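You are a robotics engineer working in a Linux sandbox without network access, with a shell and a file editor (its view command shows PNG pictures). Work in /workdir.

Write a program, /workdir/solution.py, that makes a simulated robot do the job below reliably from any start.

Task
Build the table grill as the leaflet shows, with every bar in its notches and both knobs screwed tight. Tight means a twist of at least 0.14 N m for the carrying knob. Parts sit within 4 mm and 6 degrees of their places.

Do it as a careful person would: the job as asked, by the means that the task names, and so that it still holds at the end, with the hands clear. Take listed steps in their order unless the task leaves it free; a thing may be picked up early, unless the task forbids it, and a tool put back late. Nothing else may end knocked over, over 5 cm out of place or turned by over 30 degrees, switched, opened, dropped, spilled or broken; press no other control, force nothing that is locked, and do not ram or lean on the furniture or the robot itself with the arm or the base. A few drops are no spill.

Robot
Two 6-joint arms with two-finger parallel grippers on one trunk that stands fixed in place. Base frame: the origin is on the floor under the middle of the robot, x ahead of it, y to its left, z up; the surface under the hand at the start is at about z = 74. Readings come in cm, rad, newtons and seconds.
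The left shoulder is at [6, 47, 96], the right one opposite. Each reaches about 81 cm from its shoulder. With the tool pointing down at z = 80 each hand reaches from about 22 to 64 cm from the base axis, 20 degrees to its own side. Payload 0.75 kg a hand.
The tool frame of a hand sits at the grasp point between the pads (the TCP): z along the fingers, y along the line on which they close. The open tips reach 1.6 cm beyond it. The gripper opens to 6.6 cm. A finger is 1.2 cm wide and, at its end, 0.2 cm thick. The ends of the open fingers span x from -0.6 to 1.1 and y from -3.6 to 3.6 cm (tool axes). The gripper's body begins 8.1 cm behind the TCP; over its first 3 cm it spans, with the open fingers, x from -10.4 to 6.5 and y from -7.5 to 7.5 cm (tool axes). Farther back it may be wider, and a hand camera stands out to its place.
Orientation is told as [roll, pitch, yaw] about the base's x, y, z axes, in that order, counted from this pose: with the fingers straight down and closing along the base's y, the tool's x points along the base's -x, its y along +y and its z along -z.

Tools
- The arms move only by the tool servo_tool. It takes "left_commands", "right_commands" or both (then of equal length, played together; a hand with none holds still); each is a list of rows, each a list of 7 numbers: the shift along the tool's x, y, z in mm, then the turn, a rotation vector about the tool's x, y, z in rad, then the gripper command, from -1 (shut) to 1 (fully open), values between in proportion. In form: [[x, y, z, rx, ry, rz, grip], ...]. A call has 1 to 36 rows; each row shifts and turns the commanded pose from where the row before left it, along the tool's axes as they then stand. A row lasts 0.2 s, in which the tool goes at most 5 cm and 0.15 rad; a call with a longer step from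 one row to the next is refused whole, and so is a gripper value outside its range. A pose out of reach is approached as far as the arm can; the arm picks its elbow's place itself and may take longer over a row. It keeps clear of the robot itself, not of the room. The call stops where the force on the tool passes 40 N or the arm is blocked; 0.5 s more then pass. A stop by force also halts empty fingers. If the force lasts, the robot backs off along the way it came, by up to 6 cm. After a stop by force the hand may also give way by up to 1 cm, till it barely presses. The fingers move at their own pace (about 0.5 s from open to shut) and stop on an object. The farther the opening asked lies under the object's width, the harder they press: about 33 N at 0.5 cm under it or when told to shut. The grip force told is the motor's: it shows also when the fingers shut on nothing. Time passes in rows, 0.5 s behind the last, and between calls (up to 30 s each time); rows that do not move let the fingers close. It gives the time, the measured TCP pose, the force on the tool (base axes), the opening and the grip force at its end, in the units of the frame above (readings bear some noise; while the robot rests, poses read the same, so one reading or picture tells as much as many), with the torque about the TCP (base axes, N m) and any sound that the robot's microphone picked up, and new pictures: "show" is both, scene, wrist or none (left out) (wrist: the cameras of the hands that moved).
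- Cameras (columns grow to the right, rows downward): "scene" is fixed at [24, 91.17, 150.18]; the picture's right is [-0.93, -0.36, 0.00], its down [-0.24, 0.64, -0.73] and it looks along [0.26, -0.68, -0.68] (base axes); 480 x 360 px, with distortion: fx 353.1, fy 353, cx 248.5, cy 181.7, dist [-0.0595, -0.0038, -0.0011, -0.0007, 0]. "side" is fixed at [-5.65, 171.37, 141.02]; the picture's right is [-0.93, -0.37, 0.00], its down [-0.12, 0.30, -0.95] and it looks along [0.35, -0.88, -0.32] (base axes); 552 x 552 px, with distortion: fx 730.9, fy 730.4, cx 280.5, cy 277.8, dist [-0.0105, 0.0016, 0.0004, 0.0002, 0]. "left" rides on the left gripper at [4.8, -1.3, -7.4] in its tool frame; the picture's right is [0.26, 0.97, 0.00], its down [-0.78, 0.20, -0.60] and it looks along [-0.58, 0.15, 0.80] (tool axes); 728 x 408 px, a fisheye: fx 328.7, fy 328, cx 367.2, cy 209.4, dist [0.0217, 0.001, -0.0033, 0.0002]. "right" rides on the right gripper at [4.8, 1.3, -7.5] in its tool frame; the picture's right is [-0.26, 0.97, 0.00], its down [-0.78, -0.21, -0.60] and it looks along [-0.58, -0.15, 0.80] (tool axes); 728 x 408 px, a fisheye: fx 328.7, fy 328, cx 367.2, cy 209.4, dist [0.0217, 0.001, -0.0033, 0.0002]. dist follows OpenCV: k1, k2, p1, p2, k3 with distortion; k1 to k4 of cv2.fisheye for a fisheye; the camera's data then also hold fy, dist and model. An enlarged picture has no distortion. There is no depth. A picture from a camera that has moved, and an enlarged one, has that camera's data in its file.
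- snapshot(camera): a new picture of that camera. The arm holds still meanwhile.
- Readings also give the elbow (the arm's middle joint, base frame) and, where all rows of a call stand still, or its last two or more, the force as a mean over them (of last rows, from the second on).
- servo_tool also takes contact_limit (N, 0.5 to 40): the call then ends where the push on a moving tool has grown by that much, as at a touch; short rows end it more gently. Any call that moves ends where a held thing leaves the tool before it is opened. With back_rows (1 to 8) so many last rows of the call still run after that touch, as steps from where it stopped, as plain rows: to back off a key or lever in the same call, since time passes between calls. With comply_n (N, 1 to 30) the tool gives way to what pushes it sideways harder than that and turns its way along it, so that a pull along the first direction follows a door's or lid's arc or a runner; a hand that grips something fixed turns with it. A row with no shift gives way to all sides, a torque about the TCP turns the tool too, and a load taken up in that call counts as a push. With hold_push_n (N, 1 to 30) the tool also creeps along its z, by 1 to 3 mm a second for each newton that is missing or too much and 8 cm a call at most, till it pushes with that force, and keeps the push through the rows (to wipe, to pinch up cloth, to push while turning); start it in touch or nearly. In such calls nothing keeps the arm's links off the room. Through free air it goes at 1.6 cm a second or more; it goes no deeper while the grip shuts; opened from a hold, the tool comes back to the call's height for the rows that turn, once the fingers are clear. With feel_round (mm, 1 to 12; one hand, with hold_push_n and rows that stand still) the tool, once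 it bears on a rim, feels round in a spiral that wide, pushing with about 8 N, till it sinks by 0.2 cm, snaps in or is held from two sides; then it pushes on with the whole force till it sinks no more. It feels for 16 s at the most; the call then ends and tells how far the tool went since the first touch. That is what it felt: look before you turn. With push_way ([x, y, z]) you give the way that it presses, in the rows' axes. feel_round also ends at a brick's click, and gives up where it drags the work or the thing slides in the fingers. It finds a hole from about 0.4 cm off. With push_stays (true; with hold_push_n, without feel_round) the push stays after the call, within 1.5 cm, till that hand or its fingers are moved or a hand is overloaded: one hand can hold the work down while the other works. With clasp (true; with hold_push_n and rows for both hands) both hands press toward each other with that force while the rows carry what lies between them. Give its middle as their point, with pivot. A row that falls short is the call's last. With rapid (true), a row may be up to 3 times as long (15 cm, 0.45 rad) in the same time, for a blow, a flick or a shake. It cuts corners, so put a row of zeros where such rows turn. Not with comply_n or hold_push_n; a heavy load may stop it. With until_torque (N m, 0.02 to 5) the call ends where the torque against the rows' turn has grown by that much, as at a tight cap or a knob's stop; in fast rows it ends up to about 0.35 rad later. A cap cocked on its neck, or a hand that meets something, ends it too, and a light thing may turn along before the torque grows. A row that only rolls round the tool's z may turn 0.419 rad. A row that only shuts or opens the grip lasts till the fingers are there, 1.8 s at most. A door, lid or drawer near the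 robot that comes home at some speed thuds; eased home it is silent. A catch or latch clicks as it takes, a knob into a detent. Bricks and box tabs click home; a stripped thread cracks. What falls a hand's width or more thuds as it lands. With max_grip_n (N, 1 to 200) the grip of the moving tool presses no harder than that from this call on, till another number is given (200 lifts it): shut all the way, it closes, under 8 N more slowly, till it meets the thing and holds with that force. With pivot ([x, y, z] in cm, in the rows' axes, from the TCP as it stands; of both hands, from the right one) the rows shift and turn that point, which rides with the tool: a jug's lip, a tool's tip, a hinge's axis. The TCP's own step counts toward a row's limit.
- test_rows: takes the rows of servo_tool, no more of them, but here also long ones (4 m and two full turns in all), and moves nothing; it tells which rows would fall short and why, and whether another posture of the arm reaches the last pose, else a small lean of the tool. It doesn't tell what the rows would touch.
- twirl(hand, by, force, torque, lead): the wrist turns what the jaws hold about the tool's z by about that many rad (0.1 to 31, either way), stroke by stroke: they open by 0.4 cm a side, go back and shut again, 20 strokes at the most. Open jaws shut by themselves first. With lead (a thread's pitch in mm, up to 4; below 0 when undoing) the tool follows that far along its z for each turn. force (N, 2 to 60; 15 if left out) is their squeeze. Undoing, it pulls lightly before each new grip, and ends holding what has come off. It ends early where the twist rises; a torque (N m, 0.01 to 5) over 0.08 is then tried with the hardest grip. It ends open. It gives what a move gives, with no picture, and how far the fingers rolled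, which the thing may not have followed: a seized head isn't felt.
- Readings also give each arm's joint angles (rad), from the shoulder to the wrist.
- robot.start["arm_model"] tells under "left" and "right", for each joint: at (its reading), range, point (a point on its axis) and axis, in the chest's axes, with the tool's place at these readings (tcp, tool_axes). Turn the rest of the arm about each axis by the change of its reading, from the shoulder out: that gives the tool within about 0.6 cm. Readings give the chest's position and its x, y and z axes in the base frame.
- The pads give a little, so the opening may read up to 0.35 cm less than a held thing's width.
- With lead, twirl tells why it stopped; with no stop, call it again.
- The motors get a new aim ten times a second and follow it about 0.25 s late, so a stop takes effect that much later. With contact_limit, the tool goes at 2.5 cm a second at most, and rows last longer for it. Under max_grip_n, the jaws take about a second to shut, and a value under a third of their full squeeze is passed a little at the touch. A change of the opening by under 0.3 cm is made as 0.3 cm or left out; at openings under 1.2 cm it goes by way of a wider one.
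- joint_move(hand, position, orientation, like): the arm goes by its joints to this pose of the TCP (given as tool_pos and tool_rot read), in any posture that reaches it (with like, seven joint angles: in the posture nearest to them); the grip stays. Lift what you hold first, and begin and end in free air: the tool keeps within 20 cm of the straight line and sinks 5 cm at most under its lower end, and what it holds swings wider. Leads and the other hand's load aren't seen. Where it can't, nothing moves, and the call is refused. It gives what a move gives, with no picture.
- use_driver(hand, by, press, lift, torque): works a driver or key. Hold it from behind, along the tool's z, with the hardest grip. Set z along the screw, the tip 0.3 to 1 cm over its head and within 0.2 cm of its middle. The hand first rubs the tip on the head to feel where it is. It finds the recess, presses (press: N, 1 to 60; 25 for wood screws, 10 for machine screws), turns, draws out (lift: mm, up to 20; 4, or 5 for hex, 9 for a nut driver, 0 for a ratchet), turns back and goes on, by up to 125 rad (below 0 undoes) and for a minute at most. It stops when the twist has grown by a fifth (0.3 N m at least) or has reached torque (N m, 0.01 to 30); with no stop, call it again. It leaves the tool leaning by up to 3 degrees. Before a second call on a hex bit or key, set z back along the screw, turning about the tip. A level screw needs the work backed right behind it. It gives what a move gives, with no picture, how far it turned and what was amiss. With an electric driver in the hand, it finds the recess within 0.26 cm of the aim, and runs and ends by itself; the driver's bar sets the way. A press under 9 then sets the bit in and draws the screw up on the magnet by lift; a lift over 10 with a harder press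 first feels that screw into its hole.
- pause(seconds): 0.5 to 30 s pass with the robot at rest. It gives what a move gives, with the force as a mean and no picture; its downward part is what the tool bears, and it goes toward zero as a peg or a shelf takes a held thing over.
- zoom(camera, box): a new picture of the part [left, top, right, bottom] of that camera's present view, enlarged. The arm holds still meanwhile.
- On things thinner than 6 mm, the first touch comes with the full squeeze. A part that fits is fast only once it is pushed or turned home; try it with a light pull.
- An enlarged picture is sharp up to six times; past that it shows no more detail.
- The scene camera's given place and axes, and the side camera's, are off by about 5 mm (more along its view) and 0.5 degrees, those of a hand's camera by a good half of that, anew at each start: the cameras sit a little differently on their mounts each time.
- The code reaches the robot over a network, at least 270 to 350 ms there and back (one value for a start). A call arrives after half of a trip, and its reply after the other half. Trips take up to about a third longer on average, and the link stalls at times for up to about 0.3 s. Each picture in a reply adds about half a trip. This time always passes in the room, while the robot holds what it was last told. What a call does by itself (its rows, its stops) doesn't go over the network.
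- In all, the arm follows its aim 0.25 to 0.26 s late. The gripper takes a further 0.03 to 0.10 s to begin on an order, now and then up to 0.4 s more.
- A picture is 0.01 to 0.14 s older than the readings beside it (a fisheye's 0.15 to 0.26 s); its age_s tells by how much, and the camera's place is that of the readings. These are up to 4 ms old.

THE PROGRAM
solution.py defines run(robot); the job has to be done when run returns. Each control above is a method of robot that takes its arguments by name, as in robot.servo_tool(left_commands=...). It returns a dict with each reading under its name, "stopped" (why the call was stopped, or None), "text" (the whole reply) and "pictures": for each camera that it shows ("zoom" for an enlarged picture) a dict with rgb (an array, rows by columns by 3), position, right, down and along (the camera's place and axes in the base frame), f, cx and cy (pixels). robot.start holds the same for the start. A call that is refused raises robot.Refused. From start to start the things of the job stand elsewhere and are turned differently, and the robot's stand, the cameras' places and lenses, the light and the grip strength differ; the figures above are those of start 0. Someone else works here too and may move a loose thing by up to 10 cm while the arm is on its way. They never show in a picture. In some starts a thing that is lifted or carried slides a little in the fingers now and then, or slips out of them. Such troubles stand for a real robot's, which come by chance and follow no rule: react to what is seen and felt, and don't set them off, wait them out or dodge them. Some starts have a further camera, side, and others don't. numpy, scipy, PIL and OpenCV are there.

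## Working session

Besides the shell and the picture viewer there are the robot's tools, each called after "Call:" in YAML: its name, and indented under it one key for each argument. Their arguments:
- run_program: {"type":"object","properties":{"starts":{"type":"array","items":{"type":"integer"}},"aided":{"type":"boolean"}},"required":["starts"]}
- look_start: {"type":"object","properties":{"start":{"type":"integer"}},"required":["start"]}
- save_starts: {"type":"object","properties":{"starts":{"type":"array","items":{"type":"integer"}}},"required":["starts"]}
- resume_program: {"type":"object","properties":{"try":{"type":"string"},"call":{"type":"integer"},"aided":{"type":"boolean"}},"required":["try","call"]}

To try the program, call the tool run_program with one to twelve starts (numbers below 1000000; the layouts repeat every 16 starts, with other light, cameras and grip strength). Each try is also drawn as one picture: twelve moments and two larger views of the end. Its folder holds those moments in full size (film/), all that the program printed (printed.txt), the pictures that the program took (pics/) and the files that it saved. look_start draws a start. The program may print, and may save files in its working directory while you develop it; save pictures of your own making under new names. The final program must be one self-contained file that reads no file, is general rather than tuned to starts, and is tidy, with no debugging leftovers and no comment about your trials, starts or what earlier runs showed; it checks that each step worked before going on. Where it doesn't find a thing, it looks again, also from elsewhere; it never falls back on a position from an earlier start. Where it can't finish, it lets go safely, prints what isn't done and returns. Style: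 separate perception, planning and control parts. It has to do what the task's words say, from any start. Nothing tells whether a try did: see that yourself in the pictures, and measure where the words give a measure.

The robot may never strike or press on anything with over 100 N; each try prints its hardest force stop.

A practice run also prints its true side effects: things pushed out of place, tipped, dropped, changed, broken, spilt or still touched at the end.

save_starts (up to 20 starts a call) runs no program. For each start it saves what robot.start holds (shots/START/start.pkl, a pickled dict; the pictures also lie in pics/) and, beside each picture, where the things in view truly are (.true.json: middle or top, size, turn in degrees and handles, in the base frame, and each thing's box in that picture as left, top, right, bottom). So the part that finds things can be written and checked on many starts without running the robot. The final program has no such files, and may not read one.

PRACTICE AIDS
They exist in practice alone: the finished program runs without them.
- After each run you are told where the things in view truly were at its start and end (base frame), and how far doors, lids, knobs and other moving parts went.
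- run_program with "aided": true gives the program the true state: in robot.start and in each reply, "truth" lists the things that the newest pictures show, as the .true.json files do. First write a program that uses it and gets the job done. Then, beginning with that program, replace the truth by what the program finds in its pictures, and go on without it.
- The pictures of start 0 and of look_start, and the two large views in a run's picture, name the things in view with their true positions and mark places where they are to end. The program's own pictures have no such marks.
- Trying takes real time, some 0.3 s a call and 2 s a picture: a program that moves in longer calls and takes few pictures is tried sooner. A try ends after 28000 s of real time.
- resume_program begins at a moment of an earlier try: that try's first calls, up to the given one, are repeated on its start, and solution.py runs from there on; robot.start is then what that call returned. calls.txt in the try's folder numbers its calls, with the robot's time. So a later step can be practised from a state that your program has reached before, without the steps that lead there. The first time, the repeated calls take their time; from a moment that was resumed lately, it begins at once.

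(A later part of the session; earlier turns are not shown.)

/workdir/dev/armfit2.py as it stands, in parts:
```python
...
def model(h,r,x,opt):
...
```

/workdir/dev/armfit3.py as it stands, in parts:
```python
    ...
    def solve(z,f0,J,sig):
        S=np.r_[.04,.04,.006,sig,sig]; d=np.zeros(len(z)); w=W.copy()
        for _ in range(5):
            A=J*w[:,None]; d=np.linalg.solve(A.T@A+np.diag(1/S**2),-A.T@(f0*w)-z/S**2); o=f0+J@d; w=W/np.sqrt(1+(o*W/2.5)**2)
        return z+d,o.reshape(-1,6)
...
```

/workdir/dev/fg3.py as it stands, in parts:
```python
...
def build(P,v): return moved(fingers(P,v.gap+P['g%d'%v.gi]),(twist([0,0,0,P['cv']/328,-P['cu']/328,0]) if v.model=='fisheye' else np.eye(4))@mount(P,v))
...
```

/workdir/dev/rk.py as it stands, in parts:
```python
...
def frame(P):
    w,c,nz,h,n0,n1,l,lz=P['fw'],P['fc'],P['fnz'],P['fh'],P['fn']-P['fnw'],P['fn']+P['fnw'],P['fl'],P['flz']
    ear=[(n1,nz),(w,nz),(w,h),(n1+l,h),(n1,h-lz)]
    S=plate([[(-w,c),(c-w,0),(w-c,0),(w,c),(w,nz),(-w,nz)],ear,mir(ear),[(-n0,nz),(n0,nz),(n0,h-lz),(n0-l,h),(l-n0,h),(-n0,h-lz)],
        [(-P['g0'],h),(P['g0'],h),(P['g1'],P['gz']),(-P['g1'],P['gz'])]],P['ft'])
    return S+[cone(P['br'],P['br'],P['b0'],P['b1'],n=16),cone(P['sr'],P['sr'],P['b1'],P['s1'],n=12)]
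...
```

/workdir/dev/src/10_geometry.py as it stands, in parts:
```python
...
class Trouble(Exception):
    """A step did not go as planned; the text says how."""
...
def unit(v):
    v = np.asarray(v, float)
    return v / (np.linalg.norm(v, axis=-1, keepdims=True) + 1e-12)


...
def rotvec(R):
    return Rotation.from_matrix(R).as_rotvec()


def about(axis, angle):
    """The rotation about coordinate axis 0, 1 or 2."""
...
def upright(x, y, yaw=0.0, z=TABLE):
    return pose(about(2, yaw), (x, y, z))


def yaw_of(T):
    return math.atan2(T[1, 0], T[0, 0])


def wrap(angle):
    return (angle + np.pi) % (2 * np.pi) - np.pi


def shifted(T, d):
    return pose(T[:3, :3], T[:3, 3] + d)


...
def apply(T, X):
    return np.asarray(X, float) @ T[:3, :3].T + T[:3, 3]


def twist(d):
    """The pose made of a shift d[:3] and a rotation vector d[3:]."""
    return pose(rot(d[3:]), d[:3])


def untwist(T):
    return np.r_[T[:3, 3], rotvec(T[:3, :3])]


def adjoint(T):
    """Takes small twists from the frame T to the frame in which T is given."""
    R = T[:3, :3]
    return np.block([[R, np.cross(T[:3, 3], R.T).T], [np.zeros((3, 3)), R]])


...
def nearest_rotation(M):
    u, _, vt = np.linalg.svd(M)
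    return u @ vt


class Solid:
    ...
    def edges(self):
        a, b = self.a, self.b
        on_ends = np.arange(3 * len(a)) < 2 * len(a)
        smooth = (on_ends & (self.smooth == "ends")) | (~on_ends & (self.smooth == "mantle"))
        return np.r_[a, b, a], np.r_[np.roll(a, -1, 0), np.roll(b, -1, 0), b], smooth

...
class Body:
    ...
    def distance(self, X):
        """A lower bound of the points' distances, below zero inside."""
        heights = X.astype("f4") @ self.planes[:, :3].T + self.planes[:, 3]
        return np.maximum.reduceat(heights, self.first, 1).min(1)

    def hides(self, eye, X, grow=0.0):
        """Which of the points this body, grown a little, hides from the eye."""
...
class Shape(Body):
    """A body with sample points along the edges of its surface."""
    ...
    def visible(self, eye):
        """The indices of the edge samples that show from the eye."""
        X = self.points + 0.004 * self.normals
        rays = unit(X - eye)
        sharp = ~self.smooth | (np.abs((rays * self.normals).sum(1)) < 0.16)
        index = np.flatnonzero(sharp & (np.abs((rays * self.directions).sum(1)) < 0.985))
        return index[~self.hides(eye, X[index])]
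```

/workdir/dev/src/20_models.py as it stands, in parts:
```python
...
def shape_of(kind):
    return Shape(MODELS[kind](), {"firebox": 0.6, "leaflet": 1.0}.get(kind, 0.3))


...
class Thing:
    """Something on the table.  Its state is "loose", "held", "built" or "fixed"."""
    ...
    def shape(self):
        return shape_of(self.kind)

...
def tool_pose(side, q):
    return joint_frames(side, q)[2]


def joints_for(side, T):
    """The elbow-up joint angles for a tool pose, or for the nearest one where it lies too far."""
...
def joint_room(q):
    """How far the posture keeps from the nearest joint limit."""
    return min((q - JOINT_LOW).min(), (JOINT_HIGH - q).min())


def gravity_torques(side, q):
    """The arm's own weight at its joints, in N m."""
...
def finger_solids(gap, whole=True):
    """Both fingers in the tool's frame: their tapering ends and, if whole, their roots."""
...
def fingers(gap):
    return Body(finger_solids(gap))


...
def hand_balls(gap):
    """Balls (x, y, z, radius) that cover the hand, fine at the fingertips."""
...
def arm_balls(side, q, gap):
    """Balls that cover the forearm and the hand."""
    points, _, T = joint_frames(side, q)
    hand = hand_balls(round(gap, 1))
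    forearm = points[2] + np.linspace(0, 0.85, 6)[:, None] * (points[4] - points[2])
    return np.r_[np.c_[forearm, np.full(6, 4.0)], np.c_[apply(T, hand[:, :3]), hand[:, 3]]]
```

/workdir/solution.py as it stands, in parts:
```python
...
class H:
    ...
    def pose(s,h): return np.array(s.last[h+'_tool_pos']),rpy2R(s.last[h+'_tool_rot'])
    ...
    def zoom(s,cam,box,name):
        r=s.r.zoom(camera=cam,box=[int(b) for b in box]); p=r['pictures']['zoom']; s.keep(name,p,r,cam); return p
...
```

```bash
cd /workdir/dev/src && cat > 30_measure.py <<'EOF'


# ======================================================================================
# Perception: pictures, and measuring a pose by fitting a model's edges to them
# ======================================================================================

class View:
    """A picture from a hand camera, with its lens, its pose T and what stands in its way."""

    def __init__(self, picture, side, read, gap, balls):
        self.rgb = picture["rgb"]
        self.side, self.read, self.gap, self.balls = side, read, round(gap, 1), balls
        self.size = np.array(self.rgb.shape[1::-1])
        self.lens = picture.get("dist") if picture.get("model") == "fisheye" else None
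        self.focal = np.array([picture["f"], picture.get("fy", picture["f"])])
        self.centre = np.array([picture["cx"], picture["cy"]]) + (0.0 if self.lens is None else 0.5)
        self.T = self.mount = np.eye(4)
        self.tone = cv2.GaussianBlur(8 * np.sqrt(self.rgb.astype("f4") + 4), (0, 0), 0.8)
        rng = np.random.default_rng(0)
        spots = rng.uniform(0.2 * self.size, 0.8 * self.size, (400, 2))
        self.noise = max(0.08, float(np.median(self.profiles(spots, unit(rng.normal(size=(400, 2))), 3, 3.0))))

    @property
    def eye(self):
        return self.T[:3, 3]

    def distortion(self, angle):
        return 1 + sum(k * angle ** (2 * i + 2) for i, k in enumerate(self.lens))

    def pixels(self, X):
        C = (X - self.eye) @ self.T[:3, :3]
        if self.lens is None:
            return C[..., :2] / np.maximum(C[..., 2:], 1e-3) * self.focal + self.centre
        radius = np.hypot(C[..., 0], C[..., 1]) + 1e-9
        angle = np.minimum(np.arctan2(radius, C[..., 2]), 1.5)
        return C[..., :2] * (angle * self.distortion(angle) / radius)[..., None] * self.focal + self.centre

    def rays(self, pixels):
        xy = (pixels - self.centre) / self.focal
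        if self.lens is not None:
            radius = np.linalg.norm(xy, axis=1) + 1e-9
            angle = np.minimum(radius / self.distortion(radius / self.distortion(radius)), 1.5)
            xy = xy * (np.tan(angle) / radius)[:, None]
        return unit(np.c_[xy, np.ones(len(xy))]) @ self.T[:3, :3].T

    def frames(self, pixels, margin=4):
        inside = ((pixels > margin) & (pixels < self.size - 1 - margin)).all(-1)
        return inside if self.lens is None else inside & (np.linalg.norm(pixels - self.centre, axis=-1) < 345)

    def shows(self, X, others=()):
        """Which points lie in the picture and behind neither the robot nor one of the other things."""
        shown = self.frames(self.pixels(X))
        shown[shown] = in_sight(X[shown], self.T @ inv(self.mount), self.mount, self.gap, self.balls, others)
        return shown

    def profiles(self, pixels, normals, reach, length):
        """The strength of an edge across each pixel's normal, at the offsets -reach to reach."""
        tangents = np.c_[-normals[:, 1], normals[:, 0]] * np.reshape(length, (-1, 1))
        across = np.arange(-reach - 1, reach + 2)[None, :, None] * normals[:, None]
        total = 0
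        for along in (-1, -0.5, 0, 0.5, 1):
            at = ((pixels + along * tangents)[:, None] + across).astype("f4")
            total = total + cv2.remap(self.tone, at, None, cv2.INTER_LINEAR, borderMode=cv2.BORDER_REPLICATE)
        slope = (total[:, 2:] - total[:, :-2]) / 10
        grey = slope.mean(2)
        return np.sqrt(grey ** 2 + ((slope - grey[..., None]) ** 2).sum(2))


def in_sight(X, tool, mount, gap, balls, others):
    """Which points a hand's camera sees past its own fingers, the other arm's balls and the other things."""
    eye = (tool @ mount)[:3, 3]
    seen = np.ones(len(X), bool)
    bodies = [(fingers(gap), tool, 0.1)] if gap >= 0 else []
    for body, T, grow in bodies + [(thing.shape, thing.T, 0.04) for thing in others]:
        back = inv(T)
        seen[seen] = ~body.hides(apply(back, eye), apply(back, X[seen]), grow)
    if len(balls):
        rays, centres = X[seen] - eye, balls[:, :3] - eye
        square, dots = (rays * rays).sum(1)[:, None], rays @ centres.T
        along = np.clip(dots / square, 0, 1)
        seen[seen] = ((centres * centres).sum(1) - 2 * along * dots + along ** 2 * square > (balls[:, 3] + 0.1) ** 2).all(1)
    return seen


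class Outline:
    """The edge samples of a shape that show in one view, and how they move with the shape."""

    def __init__(self, view, shape, T, others, most=700):
        index = shape.visible(apply(inv(T), view.eye))
        index = index[view.shows(apply(T, shape.points[index]), others)]
        if len(index) > most:
            index = np.random.default_rng(0).choice(index, most, replace=False)
        self.view, self.points = view, shape.points[index]
        self.steps = shape.directions[index] * shape.spacing[index, None]
        self.put(T)

    def __len__(self):
        return len(self.points)

    def put(self, T):
        X = apply(T, self.points)
        self.pixels = self.view.pixels(X)
        tangents = (self.view.pixels(X + 0.02 * self.steps @ T[:3, :3].T) - self.pixels) / 0.02
        self.length = np.linalg.norm(tangents, axis=1)
        self.normals = unit(np.c_[tangents[:, 1], -tangents[:, 0]])
        shift = np.stack([((self.view.pixels(X + 0.01 * axis) - self.pixels) * self.normals).sum(1) / 0.01
                          for axis in T[:3, :3].T], 1)
        self.jacobian = np.c_[shift, np.cross(self.points, shift)]
        self.weight = np.minimum(1, self.length / 4)

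    def profiles(self, reach):
        return self.view.profiles(self.pixels, self.normals, reach, np.clip(self.length / 2, 1, 5))

    def nearest_edges(self, spread):
        """For each sample the offset in pixels of the best edge near by, and its weight."""
        reach = int(3 * spread) + 2
        strength = self.profiles(reach)
        before, here, after = strength[:, :-2], strength[:, 1:-1], strength[:, 2:]
        offset = np.arange(1 - reach, reach) + np.clip(
            0.5 * (before - after) / np.minimum(before - 2 * here + after, -1e-6), -0.5, 0.5)
        clear = np.maximum(here / self.view.noise - 2, 0)
        clear /= clear + 3
        score = np.where((here >= before) & (here > after), clear * np.exp(-0.5 * (offset / spread) ** 2), 0)
        best = np.arange(len(score)), score.argmax(1)
        return offset[best], np.where(score[best] > 1e-3, clear[best], 0) * self.weight


@dataclass
class Fit:
    """A measured pose, the share of the model's edges found there, and the covariance of its twist."""
    T: np.ndarray
    share: float = 0.0
    count: int = 0
    covariance: np.ndarray = field(default_factory=lambda: np.eye(6))

    def error_at(self, points):
        """The largest standard error among these points of the model."""
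        slopes = [np.c_[np.eye(3), np.cross(np.eye(3), point).T] for point in points]
        return max(math.sqrt(np.trace(J @ self.covariance @ J.T)) for J in slopes)


def freedom(shift, turn, frame=None):
    """How a pose may be off: a column for each standard error, given in a frame of the model."""
    spread = np.diag(np.r_[np.broadcast_to(shift, 3), np.broadcast_to(turn, 3)])
    return spread if frame is None else adjoint(frame) @ spread


def search_edges(outlines, T0, free, rng):
    """Anneals toward the pose whose outline lies on the most edges; returns it in standard errors."""
    z, width = np.zeros(free.shape[1]), 1.0
    while True:
        for outline in outlines:
            outline.put(T0 @ twist(free @ z))
        tables, blurs = [], []
        for outline in outlines:
            J = outline.jacobian @ free
            spread = width * math.sqrt((J * J).sum(1).mean())
            blur = max(0.8, spread / 4)
            reach = int(min(90, 3 * spread + 6 * blur))
            strength = outline.profiles(reach)
            strength = cv2.GaussianBlur(strength / (strength + 1.0 + 3 * outline.view.noise), (0, 1), blur)
            strength -= 0.7 * cv2.GaussianBlur(strength, (0, 1), 6 * blur)
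            some = rng.permutation(len(J))[:300]
            tables.append((J[some].astype("f4"), (strength * outline.weight[:, None])[some] * len(J) / len(some), reach))
            blurs.append(blur)
        mean, covariance = np.zeros(len(z)), np.eye(len(z)) * width ** 2
        for _ in range(3):
            trials = rng.multivariate_normal(mean, covariance, 900)
            score = -0.002 * sum(map(len, outlines)) * ((z + trials) ** 2).sum(1)
            for J, strength, reach in tables:
                column = np.clip(np.rint(trials.astype("f4") @ J.T).astype(int) + reach, 0, 2 * reach)
                score += strength[np.arange(len(J)), column].sum(1)
            best = trials[np.argsort(-score)[:30]]
            mean, covariance = best.mean(0), 1.5 * np.cov(best.T) + 1e-4 * width ** 2 * np.eye(len(z))
        z, width = z + mean, width * 0.45
        if max(blurs) < 1.3:
            return z


def fit(shape, T0, free, views, others=(), tries=2):
    """Measures a shape's pose near T0.  With no tries it only settles on the nearest edges."""
    def outlines_at(T):
        return [outline for outline in (Outline(view, shape, T, others) for view in views) if len(outline) > 5]

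    best, first, rng = Fit(T0), outlines_at(T0), np.random.default_rng(0)
    for attempt in range(tries + 1 if first else 0):
        z = search_edges(first, T0, free, rng) if attempt else np.zeros(free.shape[1])
        outlines = outlines_at(T0 @ twist(free @ z)) if attempt else first
        if not outlines:
            continue
        for spread in (3.0, 2.0, 1.4, 1.0, 1.0):
            for outline in outlines:
                outline.put(T0 @ twist(free @ z))
            offset, weight = (np.concatenate(part) for part in zip(*(o.nearest_edges(spread) for o in outlines)))
            J, step = np.concatenate([outline.jacobian for outline in outlines]) @ free, np.zeros(len(z))
            for scale in (1.0, 0.7, 0.5, 0.5):
                robust = weight / (1 + ((offset - J @ step) / (scale * spread)) ** 2) ** 2 / spread ** 2
                information = J.T @ (J * robust[:, None]) + np.eye(len(z))
                step = np.linalg.solve(information, J.T @ (robust * offset) - z)
            z = z + step
        expected = np.concatenate([outline.weight for outline in outlines])
        share = np.minimum(2 * weight, expected) @ np.exp(-0.5 * (offset / 0.8) ** 2) / expected.sum()
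        if share > best.share:
            best = Fit(T0 @ twist(free @ z), share, len(offset), free @ np.linalg.inv(information) @ free.T)
    return best


# ======================================================================================
# Perception: where the arms and their cameras truly are
# ======================================================================================

class Calibration:
    """The errors of one arm: joint offsets, sag under its own weight, and the camera's mount."""
    SPREAD = np.r_[0.02, 0.008, 0.01, 0.03, 0.035, 0.05, [0.0015, 0.003, 0.008, 0.008], [0.04] * 3, [0.003] * 3]

    def __init__(self, side, mount):
        self.side, self.measured_mount, self.errors = side, mount, np.zeros(len(self.SPREAD))

    @property
    def mount(self):
        return self.measured_mount @ twist(self.errors[10:])

    def offsets(self, q):
        return self.errors[:6] + np.r_[0, self.errors[6:10], 0] * gravity_torques(self.side, q)

    def camera(self, read):
        return tool_pose(self.side, read + self.offsets(read)) @ self.mount

    def place(self, view):
        view.T, view.mount = self.camera(view.read), self.mount
        return view

    def measure_mount(self, views):
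        """Finds the camera's place on the hand from the fingers in its pictures."""
        found = []
        for view in views:
            ends = Shape(finger_solids(view.gap, whole=False), 0.12, lambda X: X[:, 2] > (-2.6 + 2.0 * (X[:, 0] > 1.2)))
            gap, balls, view.gap, view.balls = view.gap, view.balls, -1, ()
            seen = fit(ends, view.T @ inv(self.mount), freedom(0.3, 0.005, self.mount), [view])
            view.gap, view.balls = gap, balls
            found.append((seen.share, untwist(inv(self.mount) @ inv(seen.T) @ view.T)))
        top = max(share for share, _ in found)
        if top > 0.4:
            self.measured_mount = self.mount @ twist(np.median([d for share, d in found if share > 0.8 * top], axis=0))


def calibrate(calibrations, sightings):
    """Fits both arms' errors to sightings (view, fit) of the resting firebox; returns its pose."""
    relative = [inv(view.T) @ seen.T for view, seen in sightings]
    floors = [freedom(0.04, 0.0015, inv(T)) for T in relative]
    weights = [np.linalg.inv(np.linalg.cholesky(2 * seen.covariance + floor @ floor.T))
               for (_, seen), floor in zip(sightings, floors)]
    start = sightings[0][1].T
    spread = np.r_[Calibration.SPREAD, Calibration.SPREAD, 10, 10, 1]

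    def misfits(z):
        errors = z * spread
        calibrations["left"].errors, calibrations["right"].errors = np.split(errors[:-3], 2)
        T = upright(start[0, 3] + errors[-3], start[1, 3] + errors[-2], yaw_of(start) + errors[-1])
        return T, np.array([W @ untwist(inv(T) @ calibrations[view.side].camera(view.read) @ Z)
                            for (view, _), Z, W in zip(sightings, relative, weights)])

    z = np.zeros(len(spread))
    for scale in (1000, 30, 8, 5):
        misfit = misfits(z)[1]
        J = np.stack([(misfits(z + 1e-4 * step)[1] - misfit).ravel() / 1e-4 for step in np.eye(len(z))], 1)
        robust = np.repeat(1 / (1 + (misfit ** 2).sum(1) / scale ** 2), 6)
        z = z - np.linalg.solve(J.T @ (J * robust[:, None]) + np.eye(len(z)), J.T @ (robust * misfit.ravel()) + z)
    return misfits(z)[0]
EOF
cat > 50_paths.py <<'EOF'


# ======================================================================================
# Planning: clearance, ways through free air, and viewpoints
# ======================================================================================

@dataclass
class Rig:
    """An arm as an obstacle: its opening, and points of what it holds in the tool's frame."""
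    side: str
    gap: float = WIDE_OPEN
    load: np.ndarray = field(default_factory=lambda: np.zeros((0, 3)))

    def balls(self, q):
        held = apply(tool_pose(self.side, q), self.load)
        return np.r_[arm_balls(self.side, q, self.gap), np.c_[held, np.zeros(len(held))]]


class Obstacles:
    """The table, the robot's stand, some things, and balls that stand for the other arm."""

    def __init__(self, things, balls=()):
        self.bodies = [(thing.shape, inv(thing.T)) for thing in things] + [(STAND, np.eye(4))]
        self.balls = np.reshape(balls, (-1, 4))

    def clearance(self, balls, enough=3.0):
        """The least distance of the balls from anything, as far as it is under enough."""
        X, radii = balls[:, :3], balls[:, 3]
        least = min(enough, (X[:, 2] - radii).min() - TABLE)
        for body, back in self.bodies:
            local = X @ back[:3, :3].T + back[:3, 3]
            near = np.maximum(body.low - local, local - body.high).max(1) - radii < least
            if near.any():
                least = min(least, (body.distance(local[near]) - radii[near]).min())
        if len(self.balls):
            square = (X * X).sum(1)[:, None] - 2 * X @ self.balls[:, :3].T + (self.balls[:, :3] ** 2).sum(1)
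            least = min(least, (np.sqrt(np.abs(square)) - radii[:, None] - self.balls[:, 3]).min() - 1.5)
        return least


def straight(side, A, B, step=1.0):
    """The postures along the straight way of the tool from A to B."""
    turn = rotvec(A[:3, :3].T @ B[:3, :3])
    n = 1 + int(max(np.linalg.norm(B[:3, 3] - A[:3, 3]), 20 * np.linalg.norm(turn)) / step)
    return [joints_for(side, pose(A[:3, :3] @ rot(t * turn), A[:3, 3] + t * (B[:3, 3] - A[:3, 3])))
            for t in np.linspace(0, 1, n + 1)]


def sweep(a, b):
    """About how far the hand goes between two postures."""
    return float(np.linalg.norm((b - a) * [55, 55, 45, 20, 22, 12]))


def route(rig, start, goal, obstacles, margin=2.0):
    """A list of postures from start to goal that keeps clear of the obstacles, or None."""
    ends = [(q, obstacles.clearance(rig.balls(q))) for q in (start, goal)]

    def free(a, b):
        n = 2 + int(sweep(a, b) / 2.0)
        for t in sorted(np.linspace(0, 1, n)[1:-1], key=lambda t: abs(t - 0.5)):
            q = a + t * (b - a)
            needed = min([margin] + [room - 0.15 + 0.1 * sweep(q, end) for end, room in ends])
            if obstacles.clearance(rig.balls(q), margin) < needed:
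                return False
        return True

    def raised(q):
        """The posture itself, and the ones above it that a free way leads to."""
        T, ways = tool_pose(rig.side, q), [[q]]
        inward = unit((SHOULDERS[rig.side] - T[:3, 3]) * [1, 1, 0])
        for height in (4, 9, 15, 22):
            for back in (0, 3, 7):
                above = joints_for(rig.side, shifted(T, height * UP + back * inward))
                if joint_room(above) > 0 and free(ways[-1][-1], above):
                    ways.append(ways[-1] + [above])
                    break
        return ways

    if free(start, goal):
        return [start, goal]
    pairs = sorted(itertools.product(raised(start), raised(goal)), key=lambda pair: len(pair[0]) + len(pair[1]))
    for up, down in pairs[1:]:
        if free(up[-1], down[-1]):
            return up + down[::-1]
    rng = np.random.default_rng(0)
    for attempt in range(150):
        up, down = pairs[rng.integers(len(pairs))]
        via = (up[-1] + down[-1]) / 2 + rng.normal(size=6) * [0.3, 0.3, 0.3, 0.3, 0.3, 0.6] * (0.5 + attempt / 75) - [0, 0.3, 0, 0, 0, 0]
        if joint_room(via) > 0 and obstacles.clearance(rig.balls(via)) > margin and free(up[-1], via) and free(via, down[-1]):
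            return up + [via] + down[::-1]
    return None


def aimed(side, mount, eye, target, rolls=24):
    """The postures in which the camera is at the eye and sees the target between the open fingers."""
    ray = mount[:3, :3] @ unit([0.03 if side == "right" else -0.03, 0.1, 1.0])
    sight = unit(np.subtract(target, eye))
    R = rot(unit(np.cross(ray, sight)) * math.acos(np.clip(ray @ sight, -1, 1)))
    turns = [rot(sight * roll) @ R for roll in np.arange(rolls) * 2 * np.pi / rolls]
    postures = [joints_for(side, pose(R, eye - R @ mount[:3, 3])) for R in turns]
    return [q for q in postures if joint_room(q) > 0.08]


def bearing(azimuth, elevation):
    return np.array([math.cos(azimuth) * math.cos(elevation), math.sin(azimuth) * math.cos(elevation), math.sin(elevation)])
EOF
cat > 70_control.py <<'EOF'


# ======================================================================================
# Control
# ======================================================================================

class Arm:
    """One arm: its readings, its command, and what it holds.

    The joints are soft and stick: each stays put until its command leads it by a dead band.  The
    command is therefore sent that much ahead, with a bias that is learnt from every move.
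    """
    BAND = np.array([0.003, 0.012, 0.007, 0.004, 0.006, 0.0035])
    BAND_PER_TORQUE = np.array([0.0, 0.0016, 0.0014, 0.0, 0.0, 0.0])

    def __init__(self, side, start):
        self.side = side
        self.note(start)
        picture = start["pictures"][side]
        camera = pose(nearest_rotation(np.c_[picture["right"], picture["down"], picture["along"]]), picture["position"])
        self.calibration = Calibration(side, inv(tool_pose(side, self.read)) @ camera)
        self.command, self.way, self.bias = self.read.copy(), np.zeros(6), np.zeros(6)
        self.opening = WIDE_OPEN
        self.held, self.hold = None, None

    def note(self, reply):
        R = Rotation.from_euler("xyz", reply[self.side + "_tool_rot"]).as_matrix() @ FINGERS_DOWN
        self.read = joints_for(self.side, pose(R, reply[self.side + "_tool_pos"]))
        self.gap = max(0.0, reply[self.side + "_finger_gap"])

    @property
    def q(self):
        return self.read + self.calibration.offsets(self.read)

    @property
    def T(self):
        return tool_pose(self.side, self.q)

    @property
    def rig(self):
        if self.held is None:
            return Rig(self.side, self.gap)
        points = self.held.shape.points
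        return Rig(self.side, self.gap, apply(self.hold, points[::1 + len(points) // 120]))

    def band(self, read):
        return self.BAND + self.BAND_PER_TORQUE * np.abs(gravity_torques(self.side, read))

    def lead(self, postures):
        """The commands that take the joints through these postures, and the way each slides last."""
        commands, command, way, at = [], self.command, self.way, self.read
        for q in postures:
            goal = q - self.calibration.offsets(q)
            moves = np.abs(goal - at) > np.where((goal - at) * way > 0, 0.0002, 0.0008)
            way, at = np.where(moves, np.sign(goal - at), way), np.where(moves, goal, at)
            command = np.where(moves, goal + self.bias + way * self.band(goal), command)
            commands.append(command)
        return commands, way

    def learn(self, before):
        """After a free move from the reading before: the joints that slid show their bias."""
        lag, band = self.command - self.read, self.band(self.read)
        slid = np.abs(self.read - before) > 0.0015
        self.bias = np.where(slid | (self.way * (lag - self.bias) > band), lag - self.way * band, self.bias)


def paced(paths, speed):
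    """Resamples the arms' paths, which have equally many postures, into rows that ease in and out."""
    lengths = 0
    for side, path in paths.items():
        poses = [tool_pose(side, q) for q in path]
        steps = [untwist(inv(A) @ B) for A, B in zip(poses, poses[1:])]
        lengths = np.maximum(lengths, [max(np.linalg.norm(d[:3]), 32 * np.linalg.norm(d[3:]), 20 * np.abs(b - a).max())
                                       for d, a, b in zip(steps, path, path[1:])])
    covered = np.r_[0, np.cumsum(lengths + 1e-9)]
    pace = np.ones(1)
    while speed * pace.sum() < covered[-1]:
        ramp = np.arange(len(pace) + 1)
        pace = np.minimum(1, np.minimum(0.35 * (ramp + 1), 0.12 * 2.0 ** ramp[::-1]))
    marks = np.cumsum(pace) / pace.sum() * covered[-1]
    return {side: np.stack([np.interp(marks, covered, joint) for joint in np.transpose(path)], 1)
            for side, path in paths.items()}


class Control:
    """Moves the arms and takes the pictures."""

    def __init__(self, robot):
        self.robot = robot
        self.arms = {side: Arm(side, robot.start) for side in SHOULDERS}

    def other(self, arm):
        return self.arms["left" if arm.side == "right" else "right"]

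    def note(self, reply):
        for arm in self.arms.values():
            arm.note(reply)
            if arm.held:
                arm.held.T = arm.T @ arm.hold
        return reply

    def send(self, commands, **options):
        """Plays the arms' joint commands as rows; returns why the robot stopped, or None."""
        arms = [self.arms[side] for side in commands]
        rows, before = [], [arm.command for arm in arms]
        for after in zip(*commands.values()):
            for parts in itertools.count(1):
                poses = [[tool_pose(arm.side, a + t * (b - a)) for t in np.linspace(0, 1, parts + 1)]
                         for arm, a, b in zip(arms, before, after)]
                steps = np.array([[untwist(inv(A) @ B) for A, B in zip(way, way[1:])] for way in poses])
                if np.linalg.norm(steps[..., :3], axis=-1).max() < 4.9 and np.linalg.norm(steps[..., 3:], axis=-1).max() < 0.147:
                    break
            rows += list(steps.transpose(1, 0, 2) * [10, 10, 10, 1, 1, 1])
            before = after
        for first in range(0, len(rows), 36):
            lists = {arm.side + "_commands": [row[i].tolist() + [2 * arm.opening / WIDE_OPEN - 1] for row in rows[first:first + 36]]
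                     for i, arm in enumerate(arms)}
            stopped = self.note(self.robot.servo_tool(**lists, **options))["stopped"]
            if stopped:
                for arm in arms:
                    arm.command, arm.way = arm.read.copy(), np.zeros(6)
                return stopped
        for arm, command in zip(arms, before):
            arm.command = command
        return None

    def follow(self, paths, speed=4.0, free=True):
        """Moves the arms along their paths at this many cm a row; free tells that nothing is touched."""
        commands, before = {}, {side: self.arms[side].read for side in paths}
        for side, postures in paced(paths, speed).items():
            arm = self.arms[side]
            commands[side], arm.way = arm.lead(postures)
            commands[side].append(commands[side][-1])
        stopped = self.send(commands)
        if stopped:
            raise Trouble(f"the arm was stopped: {stopped}")
        if free:
            for side in paths:
                self.arms[side].learn(before[side])

    def slide(self, arm, T, speed=1.5, free=True):
        """Moves the tool straight to a pose."""
        self.follow({arm.side: straight(arm.side, arm.T, T)}, speed, free)

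    def settle(self, arm, T, tolerance=0.06, tries=4):
        """Corrects the tool's pose until it is within the tolerance; returns what is left."""
        for attempt in range(tries + 1):
            off = untwist(inv(T) @ arm.T)
            left = math.hypot(np.linalg.norm(off[:3]), 8 * np.linalg.norm(off[3:]))
            if left < tolerance or attempt == tries:
                return left
            self.slide(arm, T, 1.0)

    def set_fingers(self, openings, force=200):
        for side, opening in openings.items():
            self.arms[side].opening = min(WIDE_OPEN, max(0.0, opening))
        self.send({side: [self.arms[side].command] * 2 for side in openings}, max_grip_n=force)

    def picture(self, arm, window=None):
        """A view from the arm's camera, enlarged where a window of its picture is given."""
        if window is None:
            picture = self.robot.snapshot(camera=arm.side)["pictures"][arm.side]
        else:
            picture = self.robot.zoom(camera=arm.side, box=[int(edge) for edge in window])["pictures"]["zoom"]
        other = self.other(arm)
        return arm.calibration.place(View(picture, arm.side, arm.read, arm.gap, arm_balls(other.side, other.q, other.gap)))
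EOF
cd .. && cat > build.sh <<'EOF'
#!/bin/bash
# usage: build.sh [extra files...]  -> /workdir/solution.py ; dev/sol.py is the same without extras
cd /workdir/dev; cat src/*.py > sol.py; cat src/*.py "$@" > ../solution.py; python3 -m py_compile ../solution.py && wc -l ../solution.py
EOF
chmod +x build.sh; cat > t_survey.py <<'EOF'


import pickle, time
def run(robot):
    c = Control(robot); log = []; pics = []; t0 = time.time()
    follow = c.follow
    def logged(paths, speed=4.0, free=True):
        b = {s: (c.arms[s].read.copy(), c.arms[s].bias.copy()) for s in paths}
        follow(paths, speed, free)
        for s in paths:
            a = c.arms[s]; log.append(dict(side=s, before=b[s][0], bias=b[s][1], goal=paths[s][-1], read=a.read.copy(), u=a.command.copy(), way=a.way.copy()))
    c.follow = logged
    class Rec:
        def __getattr__(s, k):
            f = getattr(robot, k)
            if k not in ('snapshot', 'zoom'): return f
            def g(**kw):
                r = f(**kw); s.last = list(r['pictures'].values())[0]; return r
            return g
    c.robot = Rec()
    def shot(arm, tag, window=None):
        v = c.picture(arm, window); p = dict(c.robot.last); p['rgb'] = cv2.imencode('.png', p['rgb'])[1]
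        pics.append(dict(tag=tag, pic=p, side=v.side, read=v.read, gap=arm.gap, balls=v.balls)); return v
    def go(arm, q):
        o = c.other(arm); way = route(arm.rig, arm.q, q, Obstacles([], o.rig.balls(o.q)))
        if way is None: print('no route'); return False
        c.follow({arm.side: [a + t * (b - a) for a, b in zip(way, way[1:]) for t in np.linspace(0, 1, 12)]}); return True
    def look(arm, eye, target, roll, tag, zoom=False):
        qs = aimed(arm.side, arm.calibration.mount, np.array(eye, float), np.array(target, float))
        qs = [q for q in qs if tool_pose(arm.side, q)[2, 3] > 88]
        if not qs: print('no posture', tag); return
        q = min(qs, key=lambda q: abs(wrap(q[5] - q[0] - roll)) + .3 * abs(q[3]))
        if go(arm, q): shot(arm, tag, [244, 110, 484, 350] if zoom else None)
    fb = [t for t in robot.start['truth'] if t['name'] == 'grill firebox'][0]; X = np.r_[fb['centre'][:2], 77]
    park = {s: joints_for(s, pose(FINGERS_DOWN @ about(2, 0), [30, 45 * k, 108])) for s, k in (('left', 1), ('right', -1))}
    for side, k in (('right', -1), ('left', 1)): go(c.arms[side], park[side])
    for side, k in (('left', 1), ('right', -1)):
        arm = c.arms[side]
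        for i, (eye, tg) in enumerate([((28, 48, 112), (45, 56, 74)), ((40, 42, 112), (60, 50, 74)), ((25, 32, 112), (38, 36, 74)), ((40, 24, 112), (60, 28, 74)), ((25, 16, 112), (36, 17, 74)), ((27, 4, 114), (45, 0, 74))]):
            look(arm, np.multiply(eye, [1, k, 1]), np.multiply(tg, [1, k, 1]), 0, f'S{side[0]}{i}')
        home = math.atan2(k * 47 - X[1], 6 - X[0])
        for i, (az, el, d, roll) in enumerate([(.7, 1.0, 30, -.8), (0, 1.2, 32, .9), (-.7, .9, 30, 0), (0, .75, 30, -1.2), (.3, 1.1, 26, 1.6)]):
            look(arm, X + d * bearing(home + k * az, el), X, k * roll, f'C{side[0]}{i}')
        print(side, 'survey done', time.time() - t0)
        rng = np.random.default_rng(1)
        for i in range(8):
            while True:
                T = pose(about(2, rng.uniform(-1.5, 1.5)) @ about(1, rng.uniform(-.5, .3)) @ FINGERS_DOWN, [rng.uniform(28, 45), k * rng.uniform(-8, 20), 92]); q = joints_for(side, shifted(T, 5 * UP))
                if joint_room(q) > .08: break
            go(arm, q); e = []
            for dz in (0, 0, 0, 0, -1, -2):
                G = shifted(T, dz * UP); c.slide(arm, G, 1.0); d = untwist(inv(G) @ arm.T); w = arm.T[:3, 3] - G[:3, 3]; e.append('%.1f/%.1f/%.2f' % (10 * np.hypot(*w[:2]), 10 * w[2], np.degrees(np.linalg.norm(d[3:]))))
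            print(side, *e)
        print(time.time() - t0); go(arm, park[side])
    st = {k: v for k, v in robot.start.items()}
    pickle.dump(dict(log=log, pics=pics, start=st), open('survey.pkl', 'wb'))
EOF
./build.sh t_survey.py && python3 - <<'EOF'
import time,sys; sys.path.insert(0,'/workdir/dev')
from sol import *
t=time.time()
for k in MODELS: s=shape_of(k); print(k,len(s.points),len(s.planes))
print(time.time()-t, len(hand_balls(2.0)))
q=np.array([.3,.4,1.2,.2,1.1,-.5]); print(joints_for('left',tool_pose('left',q))-q, gravity_torques('left',q))
t=time.time(); o=Obstacles([Thing('firebox',upright(40,0))]); r=Rig('left')
a=joints_for('left',pose(FINGERS_DOWN,[40,30,78])); b=joints_for('left',pose(FINGERS_DOWN,[38,0,82])); print(len(route(r,a,b,o)),time.time()-t)
print(paced({'left':straight('left',tool_pose('left',a),tool_pose('left',b))},4)['left'].shape)
EOF
```

```text
1062 ../solution.py
firebox 2976 436
brick 252 6
cup 600 142
gutter 608 34
frame 472 80
bearer 476 70
bar 600 48
back plate 398 10
knob 400 66
rack 1219 42
leaflet 256 5
0.558100700378418 77
[ 5.55111512e-17 -2.22044605e-16  4.44089210e-16 -2.77555756e-17
 -2.22044605e-16  5.55111512e-17] [ 0.00000000e+00  7.43144079e+00  3.93229449e+00 -1.13267247e-01
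  2.67738888e-01  6.93889390e-17]
4 0.01438283920288086
(12, 6)
```

Call:
run_program:
  starts: [3,4]
  aided: true

```text
start 3: the program ran to its end; ended at 319 s after 160 calls; force stops 0; side effects: none; picture: runs/010_start3/film.png
truly, at the start (base frame, cm): grill firebox middle [40.6, -1.7, 78.1], turned -89.0 degrees; fire brick middle [28.8, 47.0, 75.3], turned -161.0 degrees; fire brick middle [25.5, 33.0, 75.3], turned 91.0 degrees; fire brick middle [26.9, 16.7, 75.3], turned -99.0 degrees; end frame middle [40.0, -18.5, 80.4], turned 0.0 degrees; notched bearer middle [40.0, -27.1, 76.2], turned 0.0 degrees; end frame middle [40.0, -22.8, 80.4], turned 0.0 degrees; notched bearer middle [40.0, -31.1, 76.2], turned 0.0 degrees; grill bar middle [53.0, 37.9, 75.0], turned -90.0 degrees; grill bar middle [57.7, 45.5, 75.0], turned 92.0 degrees; grill bar middle [48.1, 32.6, 75.0], turned -80.0 degrees; grill bar middle [45.3, 27.1, 75.0], turned -89.0 degrees; grill bar middle [55.6, -7.5, 75.0], turned -175.0 degrees; grill bar middle [47.5, 18.3, 75.0], turned 110.0 degrees; grease cup middle [23.3, -12.7, 75.6], turned 45.0 degrees; grease gutter middle [59.2, -45.5, 74.8], turned 76.0 degrees
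truly, at the end (base frame, cm): grill firebox middle [40.6, -1.7, 78.1], turned -89.0 degrees; fire brick middle [28.8, 47.0, 75.3], turned -161.0 degrees; fire brick middle [25.5, 33.0, 75.3], turned 91.0 degrees; fire brick middle [26.9, 16.7, 75.3], turned -99.0 degrees; end frame middle [40.0, -18.5, 80.4], turned 0.0 degrees; notched bearer middle [40.0, -27.1, 76.2], turned 0.0 degrees; end frame middle [40.0, -22.8, 80.4], turned 0.0 degrees; notched bearer middle [40.0, -31.1, 76.2], turned 0.0 degrees; grill bar middle [53.0, 37.9, 75.0], turned -90.0 degrees; grill bar middle [57.7, 45.5, 75.0], turned 92.0 degrees; grill bar middle [48.1, 32.6, 75.0], turned -80.0 degrees; grill bar middle [45.3, 27.1, 75.0], turned -89.0 degrees; grill bar middle [55.6, -7.5, 75.0], turned -175.0 degrees; grill bar middle [47.5, 18.3, 75.0], turned 110.0 degrees; grease cup middle [23.3, -12.7, 75.6], turned 45.0 degrees; grease gutter middle [59.2, -45.5, 74.8], turned 76.0 degrees
left survey done 43.32821083068848
left 2.3/-2.6/0.63 1.6/2.6/0.45 0.3/-3.1/0.41 3.0/5.6/0.88 3.0/-6.0/0.91 0.4/0.1/0.39
left 2.4/-3.2/0.85 4.8/8.2/1.55 7.2/-9.5/2.05 5.9/11.7/2.22 4.3/-13.0/1.52 1.4/4.1/0.29
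left 1.0/-3.6/0.56 1.5/3.9/0.61 2.4/-5.0/0.73 5.4/8.5/1.11 4.5/-7.4/0.82 3.4/3.3/0.36
left 1.5/-3.3/0.70 3.4/6.4/1.39 4.1/-5.6/1.46 3.6/6.7/1.51 1.8/-7.1/1.11 0.6/3.7/0.53
left 4.6/-9.3/1.25 3.0/9.5/0.68 2.7/-9.5/0.90 1.1/8.3/1.08 2.1/-9.3/1.03 1.0/5.4/0.57
left 2.2/-2.7/0.36 2.8/6.8/0.70 3.3/-6.8/0.75 3.3/6.1/0.73 2.8/-5.1/0.68 0.9/-1.3/0.57
left 0.7/3.6/0.37 2.3/-5.6/0.76 1.5/7.8/0.97 1.6/-7.3/0.84 0.9/4.1/0.36 1.4/-6.1/0.49
left 1.5/-4.7/0.58 3.0/3.8/0.62 3.3/-2.6/0.55 2.9/3.1/0.24 2.4/-2.9/0.45 0.1/0.1/0.86
127.08300065994263
right survey done 168.9228653907776
right 1.0/-3.3/0.41 0.5/5.5/0.71 0.3/-5.3/0.63 1.4/6.3/0.74 2.8/-5.9/0.67 1.6/-0.7/0.40
right 2.6/-1.5/0.34 1.2/2.3/0.25 1.3/-1.8/0.23 1.4/6.8/0.84 2.3/-8.4/0.68 0.1/-0.1/0.29
right 1.9/-2.5/0.27 1.0/1.6/0.53 1.2/-1.5/0.33 2.1/1.3/0.54 2.1/-1.0/0.36 0.9/0.3/0.39
right 1.9/2.8/0.54 0.4/-2.7/0.43 0.5/3.1/0.37 0.6/-8.2/0.74 0.7/8.7/0.89 2.9/-9.4/1.01
right 1.7/-5.2/0.82 1.9/3.2/0.13 0.7/-4.6/0.45 2.5/6.9/0.66 2.1/-5.5/0.57 0.4/-0.1/0.41
right 1.7/-1.6/0.26 0.9/2.2/0.24 1.6/-4.2/0.17 2.5/4.4/0.25 1.4/-2.0/0.38 0.9/-0.1/0.20
right 3.7/-6.9/1.29 5.0/8.0/1.40 6.3/-8.2/1.84 5.3/7.3/1.51 4.3/-8.5/1.34 1.0/-0.3/0.63
right 1.1/-1.9/0.25 0.6/0.9/0.32 0.4/3.9/0.84 0.8/-2.9/0.56 0.9/-1.8/0.46 0.1/0.3/0.32
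253.10624408721924

start 4: the program ran to its end; ended at 326 s after 160 calls; force stops 0; side effects: none; picture: runs/010_start4/film.png
truly, at the start (base frame, cm): grill firebox middle [54.5, -5.3, 78.1], turned -87.0 degrees; fire brick middle [40.1, 34.2, 75.3], turned 45.0 degrees; fire brick middle [39.9, 21.0, 75.3], turned -101.0 degrees; fire brick middle [34.7, 10.4, 75.3], turned -60.0 degrees; end frame middle [46.7, -24.6, 80.4], turned -1.0 degrees; notched bearer middle [46.5, -33.2, 76.2], turned -1.0 degrees; end frame middle [46.6, -28.9, 80.4], turned -1.0 degrees; notched bearer middle [46.4, -37.2, 76.2], turned -1.0 degrees; grill bar middle [64.0, 37.0, 75.0], turned -89.0 degrees; grill bar middle [58.8, 33.2, 75.0], turned -89.0 degrees; grill bar middle [55.4, 24.7, 75.0], turned -112.0 degrees; grill bar middle [61.1, 45.5, 75.0], turned -119.0 degrees; grill bar middle [57.1, 17.7, 75.0], turned -93.0 degrees; grill bar middle [54.0, 10.9, 75.0], turned -85.0 degrees; grease cup middle [30.3, 23.3, 75.6], turned 166.0 degrees; grease gutter middle [56.0, -48.9, 74.8], turned -6.0 degrees
truly, at the end (base frame, cm): grill firebox middle [54.5, -5.3, 78.1], turned -87.0 degrees; fire brick middle [40.1, 34.2, 75.3], turned 45.0 degrees; fire brick middle [39.9, 21.0, 75.3], turned -101.0 degrees; fire brick middle [34.7, 10.4, 75.3], turned -60.0 degrees; end frame middle [46.7, -24.6, 80.4], turned -1.0 degrees; notched bearer middle [46.5, -33.2, 76.2], turned -1.0 degrees; end frame middle [46.6, -28.9, 80.4], turned -1.0 degrees; notched bearer middle [46.4, -37.2, 76.2], turned -1.0 degrees; grill bar middle [64.0, 37.0, 75.0], turned -89.0 degrees; grill bar middle [58.8, 33.2, 75.0], turned -89.0 degrees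; grill bar middle [55.4, 24.7, 75.0], turned -112.0 degrees; grill bar middle [61.1, 45.5, 75.0], turned -119.0 degrees; grill bar middle [57.1, 17.7, 75.0], turned -93.0 degrees; grill bar middle [54.0, 10.9, 75.0], turned -85.0 degrees; grease cup middle [30.3, 23.3, 75.6], turned 166.0 degrees; grease gutter middle [56.0, -48.9, 74.8], turned -6.0 degrees
left survey done 44.89965772628784
left 1.1/-3.2/0.41 1.9/3.2/0.44 3.4/-0.6/0.46 4.1/1.1/0.43 1.0/-4.7/0.74 2.7/0.6/0.67
left 2.8/-4.2/0.39 4.0/9.5/0.84 3.0/-8.2/0.76 3.4/9.1/0.57 3.6/-10.2/0.71 2.9/5.3/0.69
left 2.8/-3.6/0.65 1.7/6.1/1.18 4.8/-6.7/1.21 5.0/8.3/1.33 1.9/-8.0/1.01 1.2/3.6/0.28
left 3.1/-2.6/0.18 2.8/1.9/0.27 1.1/-2.7/0.38 2.4/4.6/0.55 0.7/-3.8/0.48 2.2/3.7/0.58
left 6.9/-12.7/1.81 4.0/11.0/1.10 2.7/-9.1/0.77 2.4/8.6/0.61 2.6/-8.2/0.67 1.1/0.0/0.09
left 2.7/-3.5/0.32 2.2/3.0/0.54 1.4/-3.3/0.60 2.4/5.4/0.66 2.5/-5.7/0.62 1.9/0.7/0.23
left 1.1/3.1/0.57 1.5/-2.8/0.64 1.7/0.3/0.56 0.8/0.1/0.59 1.6/-6.5/0.82 2.5/6.6/0.58
left 2.1/-2.7/0.69 1.0/3.7/0.83 2.0/-0.8/0.28 1.3/0.8/0.17 1.9/-3.5/0.37 0.4/-0.7/0.33
129.80190753936768
right survey done 173.43710112571716
right 3.0/-2.6/0.80 3.9/3.3/0.75 4.3/-0.7/0.35 3.8/1.1/0.58 1.6/-3.6/0.39 0.7/-0.2/0.21
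right 3.4/-2.0/0.20 1.5/2.5/0.18 1.9/-3.9/0.11 1.6/3.3/0.12 2.6/-2.6/0.30 3.6/2.8/0.28
right 0.9/-2.2/0.38 1.8/6.1/1.04 4.9/-7.1/1.49 2.3/6.9/1.45 0.1/-6.2/0.81 0.7/2.9/0.19
right 2.0/2.3/0.20 1.0/-1.1/0.42 1.5/1.4/0.62 1.4/0.3/0.54 1.5/-9.4/0.90 0.9/8.4/1.03
right 1.3/-2.9/0.17 2.3/1.4/0.50 0.8/-2.0/0.24 2.8/5.1/0.50 1.3/-3.6/0.35 0.9/-0.6/0.29
right 2.2/-0.7/0.39 1.2/1.1/0.32 0.5/3.3/0.58 2.5/-1.8/0.60 2.3/-2.2/0.58 0.9/-0.4/0.32
right 4.7/-6.9/1.26 3.7/5.1/0.92 2.5/-5.7/1.06 3.2/5.3/0.74 3.8/-6.4/0.57 3.0/3.1/0.59
right 2.6/-2.3/0.46 1.7/2.8/0.38 1.8/-2.2/0.63 3.9/4.8/1.08 3.9/-4.8/0.62 1.8/1.6/0.28
255.91718292236328
```

```bash
cd /workdir && cat runs/010_start3/printed.txt runs/010_start4/printed.txt; tail -3 runs/010_start3/calls.txt | cut -c1-200
```

```text
left survey done 43.32821083068848
left 2.3/-2.6/0.63 1.6/2.6/0.45 0.3/-3.1/0.41 3.0/5.6/0.88 3.0/-6.0/0.91 0.4/0.1/0.39
left 2.4/-3.2/0.85 4.8/8.2/1.55 7.2/-9.5/2.05 5.9/11.7/2.22 4.3/-13.0/1.52 1.4/4.1/0.29
left 1.0/-3.6/0.56 1.5/3.9/0.61 2.4/-5.0/0.73 5.4/8.5/1.11 4.5/-7.4/0.82 3.4/3.3/0.36
left 1.5/-3.3/0.70 3.4/6.4/1.39 4.1/-5.6/1.46 3.6/6.7/1.51 1.8/-7.1/1.11 0.6/3.7/0.53
left 4.6/-9.3/1.25 3.0/9.5/0.68 2.7/-9.5/0.90 1.1/8.3/1.08 2.1/-9.3/1.03 1.0/5.4/0.57
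left 2.2/-2.7/0.36 2.8/6.8/0.70 3.3/-6.8/0.75 3.3/6.1/0.73 2.8/-5.1/0.68 0.9/-1.3/0.57
left 0.7/3.6/0.37 2.3/-5.6/0.76 1.5/7.8/0.97 1.6/-7.3/0.84 0.9/4.1/0.36 1.4/-6.1/0.49
left 1.5/-4.7/0.58 3.0/3.8/0.62 3.3/-2.6/0.55 2.9/3.1/0.24 2.4/-2.9/0.45 0.1/0.1/0.86
127.08300065994263
right survey done 168.9228653907776
right 1.0/-3.3/0.41 0.5/5.5/0.71 0.3/-5.3/0.63 1.4/6.3/0.74 2.8/-5.9/0.67 1.6/-0.7/0.40
right 2.6/-1.5/0.34 1.2/2.3/0.25 1.3/-1.8/0.23 1.4/6.8/0.84 2.3/-8.4/0.68 0.1/-0.1/0.29
right 1.9/-2.5/0.27 1.0/1.6/0.53 1.2/-1.5/0.33 2.1/1.3/0.54 2.1/-1.0/0.36 0.9/0.3/0.39
right 1.9/2.8/0.54 0.4/-2.7/0.43 0.5/3.1/0.37 0.6/-8.2/0.74 0.7/8.7/0.89 2.9/-9.4/1.01
right 1.7/-5.2/0.82 1.9/3.2/0.13 0.7/-4.6/0.45 2.5/6.9/0.66 2.1/-5.5/0.57 0.4/-0.1/0.41
right 1.7/-1.6/0.26 0.9/2.2/0.24 1.6/-4.2/0.17 2.5/4.4/0.25 1.4/-2.0/0.38 0.9/-0.1/0.20
right 3.7/-6.9/1.29 5.0/8.0/1.40 6.3/-8.2/1.84 5.3/7.3/1.51 4.3/-8.5/1.34 1.0/-0.3/0.63
right 1.1/-1.9/0.25 0.6/0.9/0.32 0.4/3.9/0.84 0.8/-2.9/0.56 0.9/-1.8/0.46 0.1/0.3/0.32
253.10624408721924
left survey done 44.89965772628784
left 1.1/-3.2/0.41 1.9/3.2/0.44 3.4/-0.6/0.46 4.1/1.1/0.43 1.0/-4.7/0.74 2.7/0.6/0.67
left 2.8/-4.2/0.39 4.0/9.5/0.84 3.0/-8.2/0.76 3.4/9.1/0.57 3.6/-10.2/0.71 2.9/5.3/0.69
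left 2.8/-3.6/0.65 1.7/6.1/1.18 4.8/-6.7/1.21 5.0/8.3/1.33 1.9/-8.0/1.01 1.2/3.6/0.28
left 3.1/-2.6/0.18 2.8/1.9/0.27 1.1/-2.7/0.38 2.4/4.6/0.55 0.7/-3.8/0.48 2.2/3.7/0.58
left 6.9/-12.7/1.81 4.0/11.0/1.10 2.7/-9.1/0.77 2.4/8.6/0.61 2.6/-8.2/0.67 1.1/0.0/0.09
left 2.7/-3.5/0.32 2.2/3.0/0.54 1.4/-3.3/0.60 2.4/5.4/0.66 2.5/-5.7/0.62 1.9/0.7/0.23
left 1.1/3.1/0.57 1.5/-2.8/0.64 1.7/0.3/0.56 0.8/0.1/0.59 1.6/-6.5/0.82 2.5/6.6/0.58
left 2.1/-2.7/0.69 1.0/3.7/0.83 2.0/-0.8/0.28 1.3/0.8/0.17 1.9/-3.5/0.37 0.4/-0.7/0.33
129.80190753936768
right survey done 173.43710112571716
right 3.0/-2.6/0.80 3.9/3.3/0.75 4.3/-0.7/0.35 3.8/1.1/0.58 1.6/-3.6/0.39 0.7/-0.2/0.21
right 3.4/-2.0/0.20 1.5/2.5/0.18 1.9/-3.9/0.11 1.6/3.3/0.12 2.6/-2.6/0.30 3.6/2.8/0.28
right 0.9/-2.2/0.38 1.8/6.1/1.04 4.9/-7.1/1.49 2.3/6.9/1.45 0.1/-6.2/0.81 0.7/2.9/0.19
right 2.0/2.3/0.20 1.0/-1.1/0.42 1.5/1.4/0.62 1.4/0.3/0.54 1.5/-9.4/0.90 0.9/8.4/1.03
right 1.3/-2.9/0.17 2.3/1.4/0.50 0.8/-2.0/0.24 2.8/5.1/0.50 1.3/-3.6/0.35 0.9/-0.6/0.29
right 2.2/-0.7/0.39 1.2/1.1/0.32 0.5/3.3/0.58 2.5/-1.8/0.60 2.3/-2.2/0.58 0.9/-0.4/0.32
right 4.7/-6.9/1.26 3.7/5.1/0.92 2.5/-5.7/1.06 3.2/5.3/0.74 3.8/-6.4/0.57 3.0/3.1/0.59
right 2.6/-2.3/0.46 1.7/2.8/0.38 1.8/-2.2/0.63 3.9/4.8/1.08 3.9/-4.8/0.62 1.8/1.6/0.28
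255.91718292236328
158 314.0 s servo_tool
159 315.2 s servo_tool
160 319.0 s servo_tool
```

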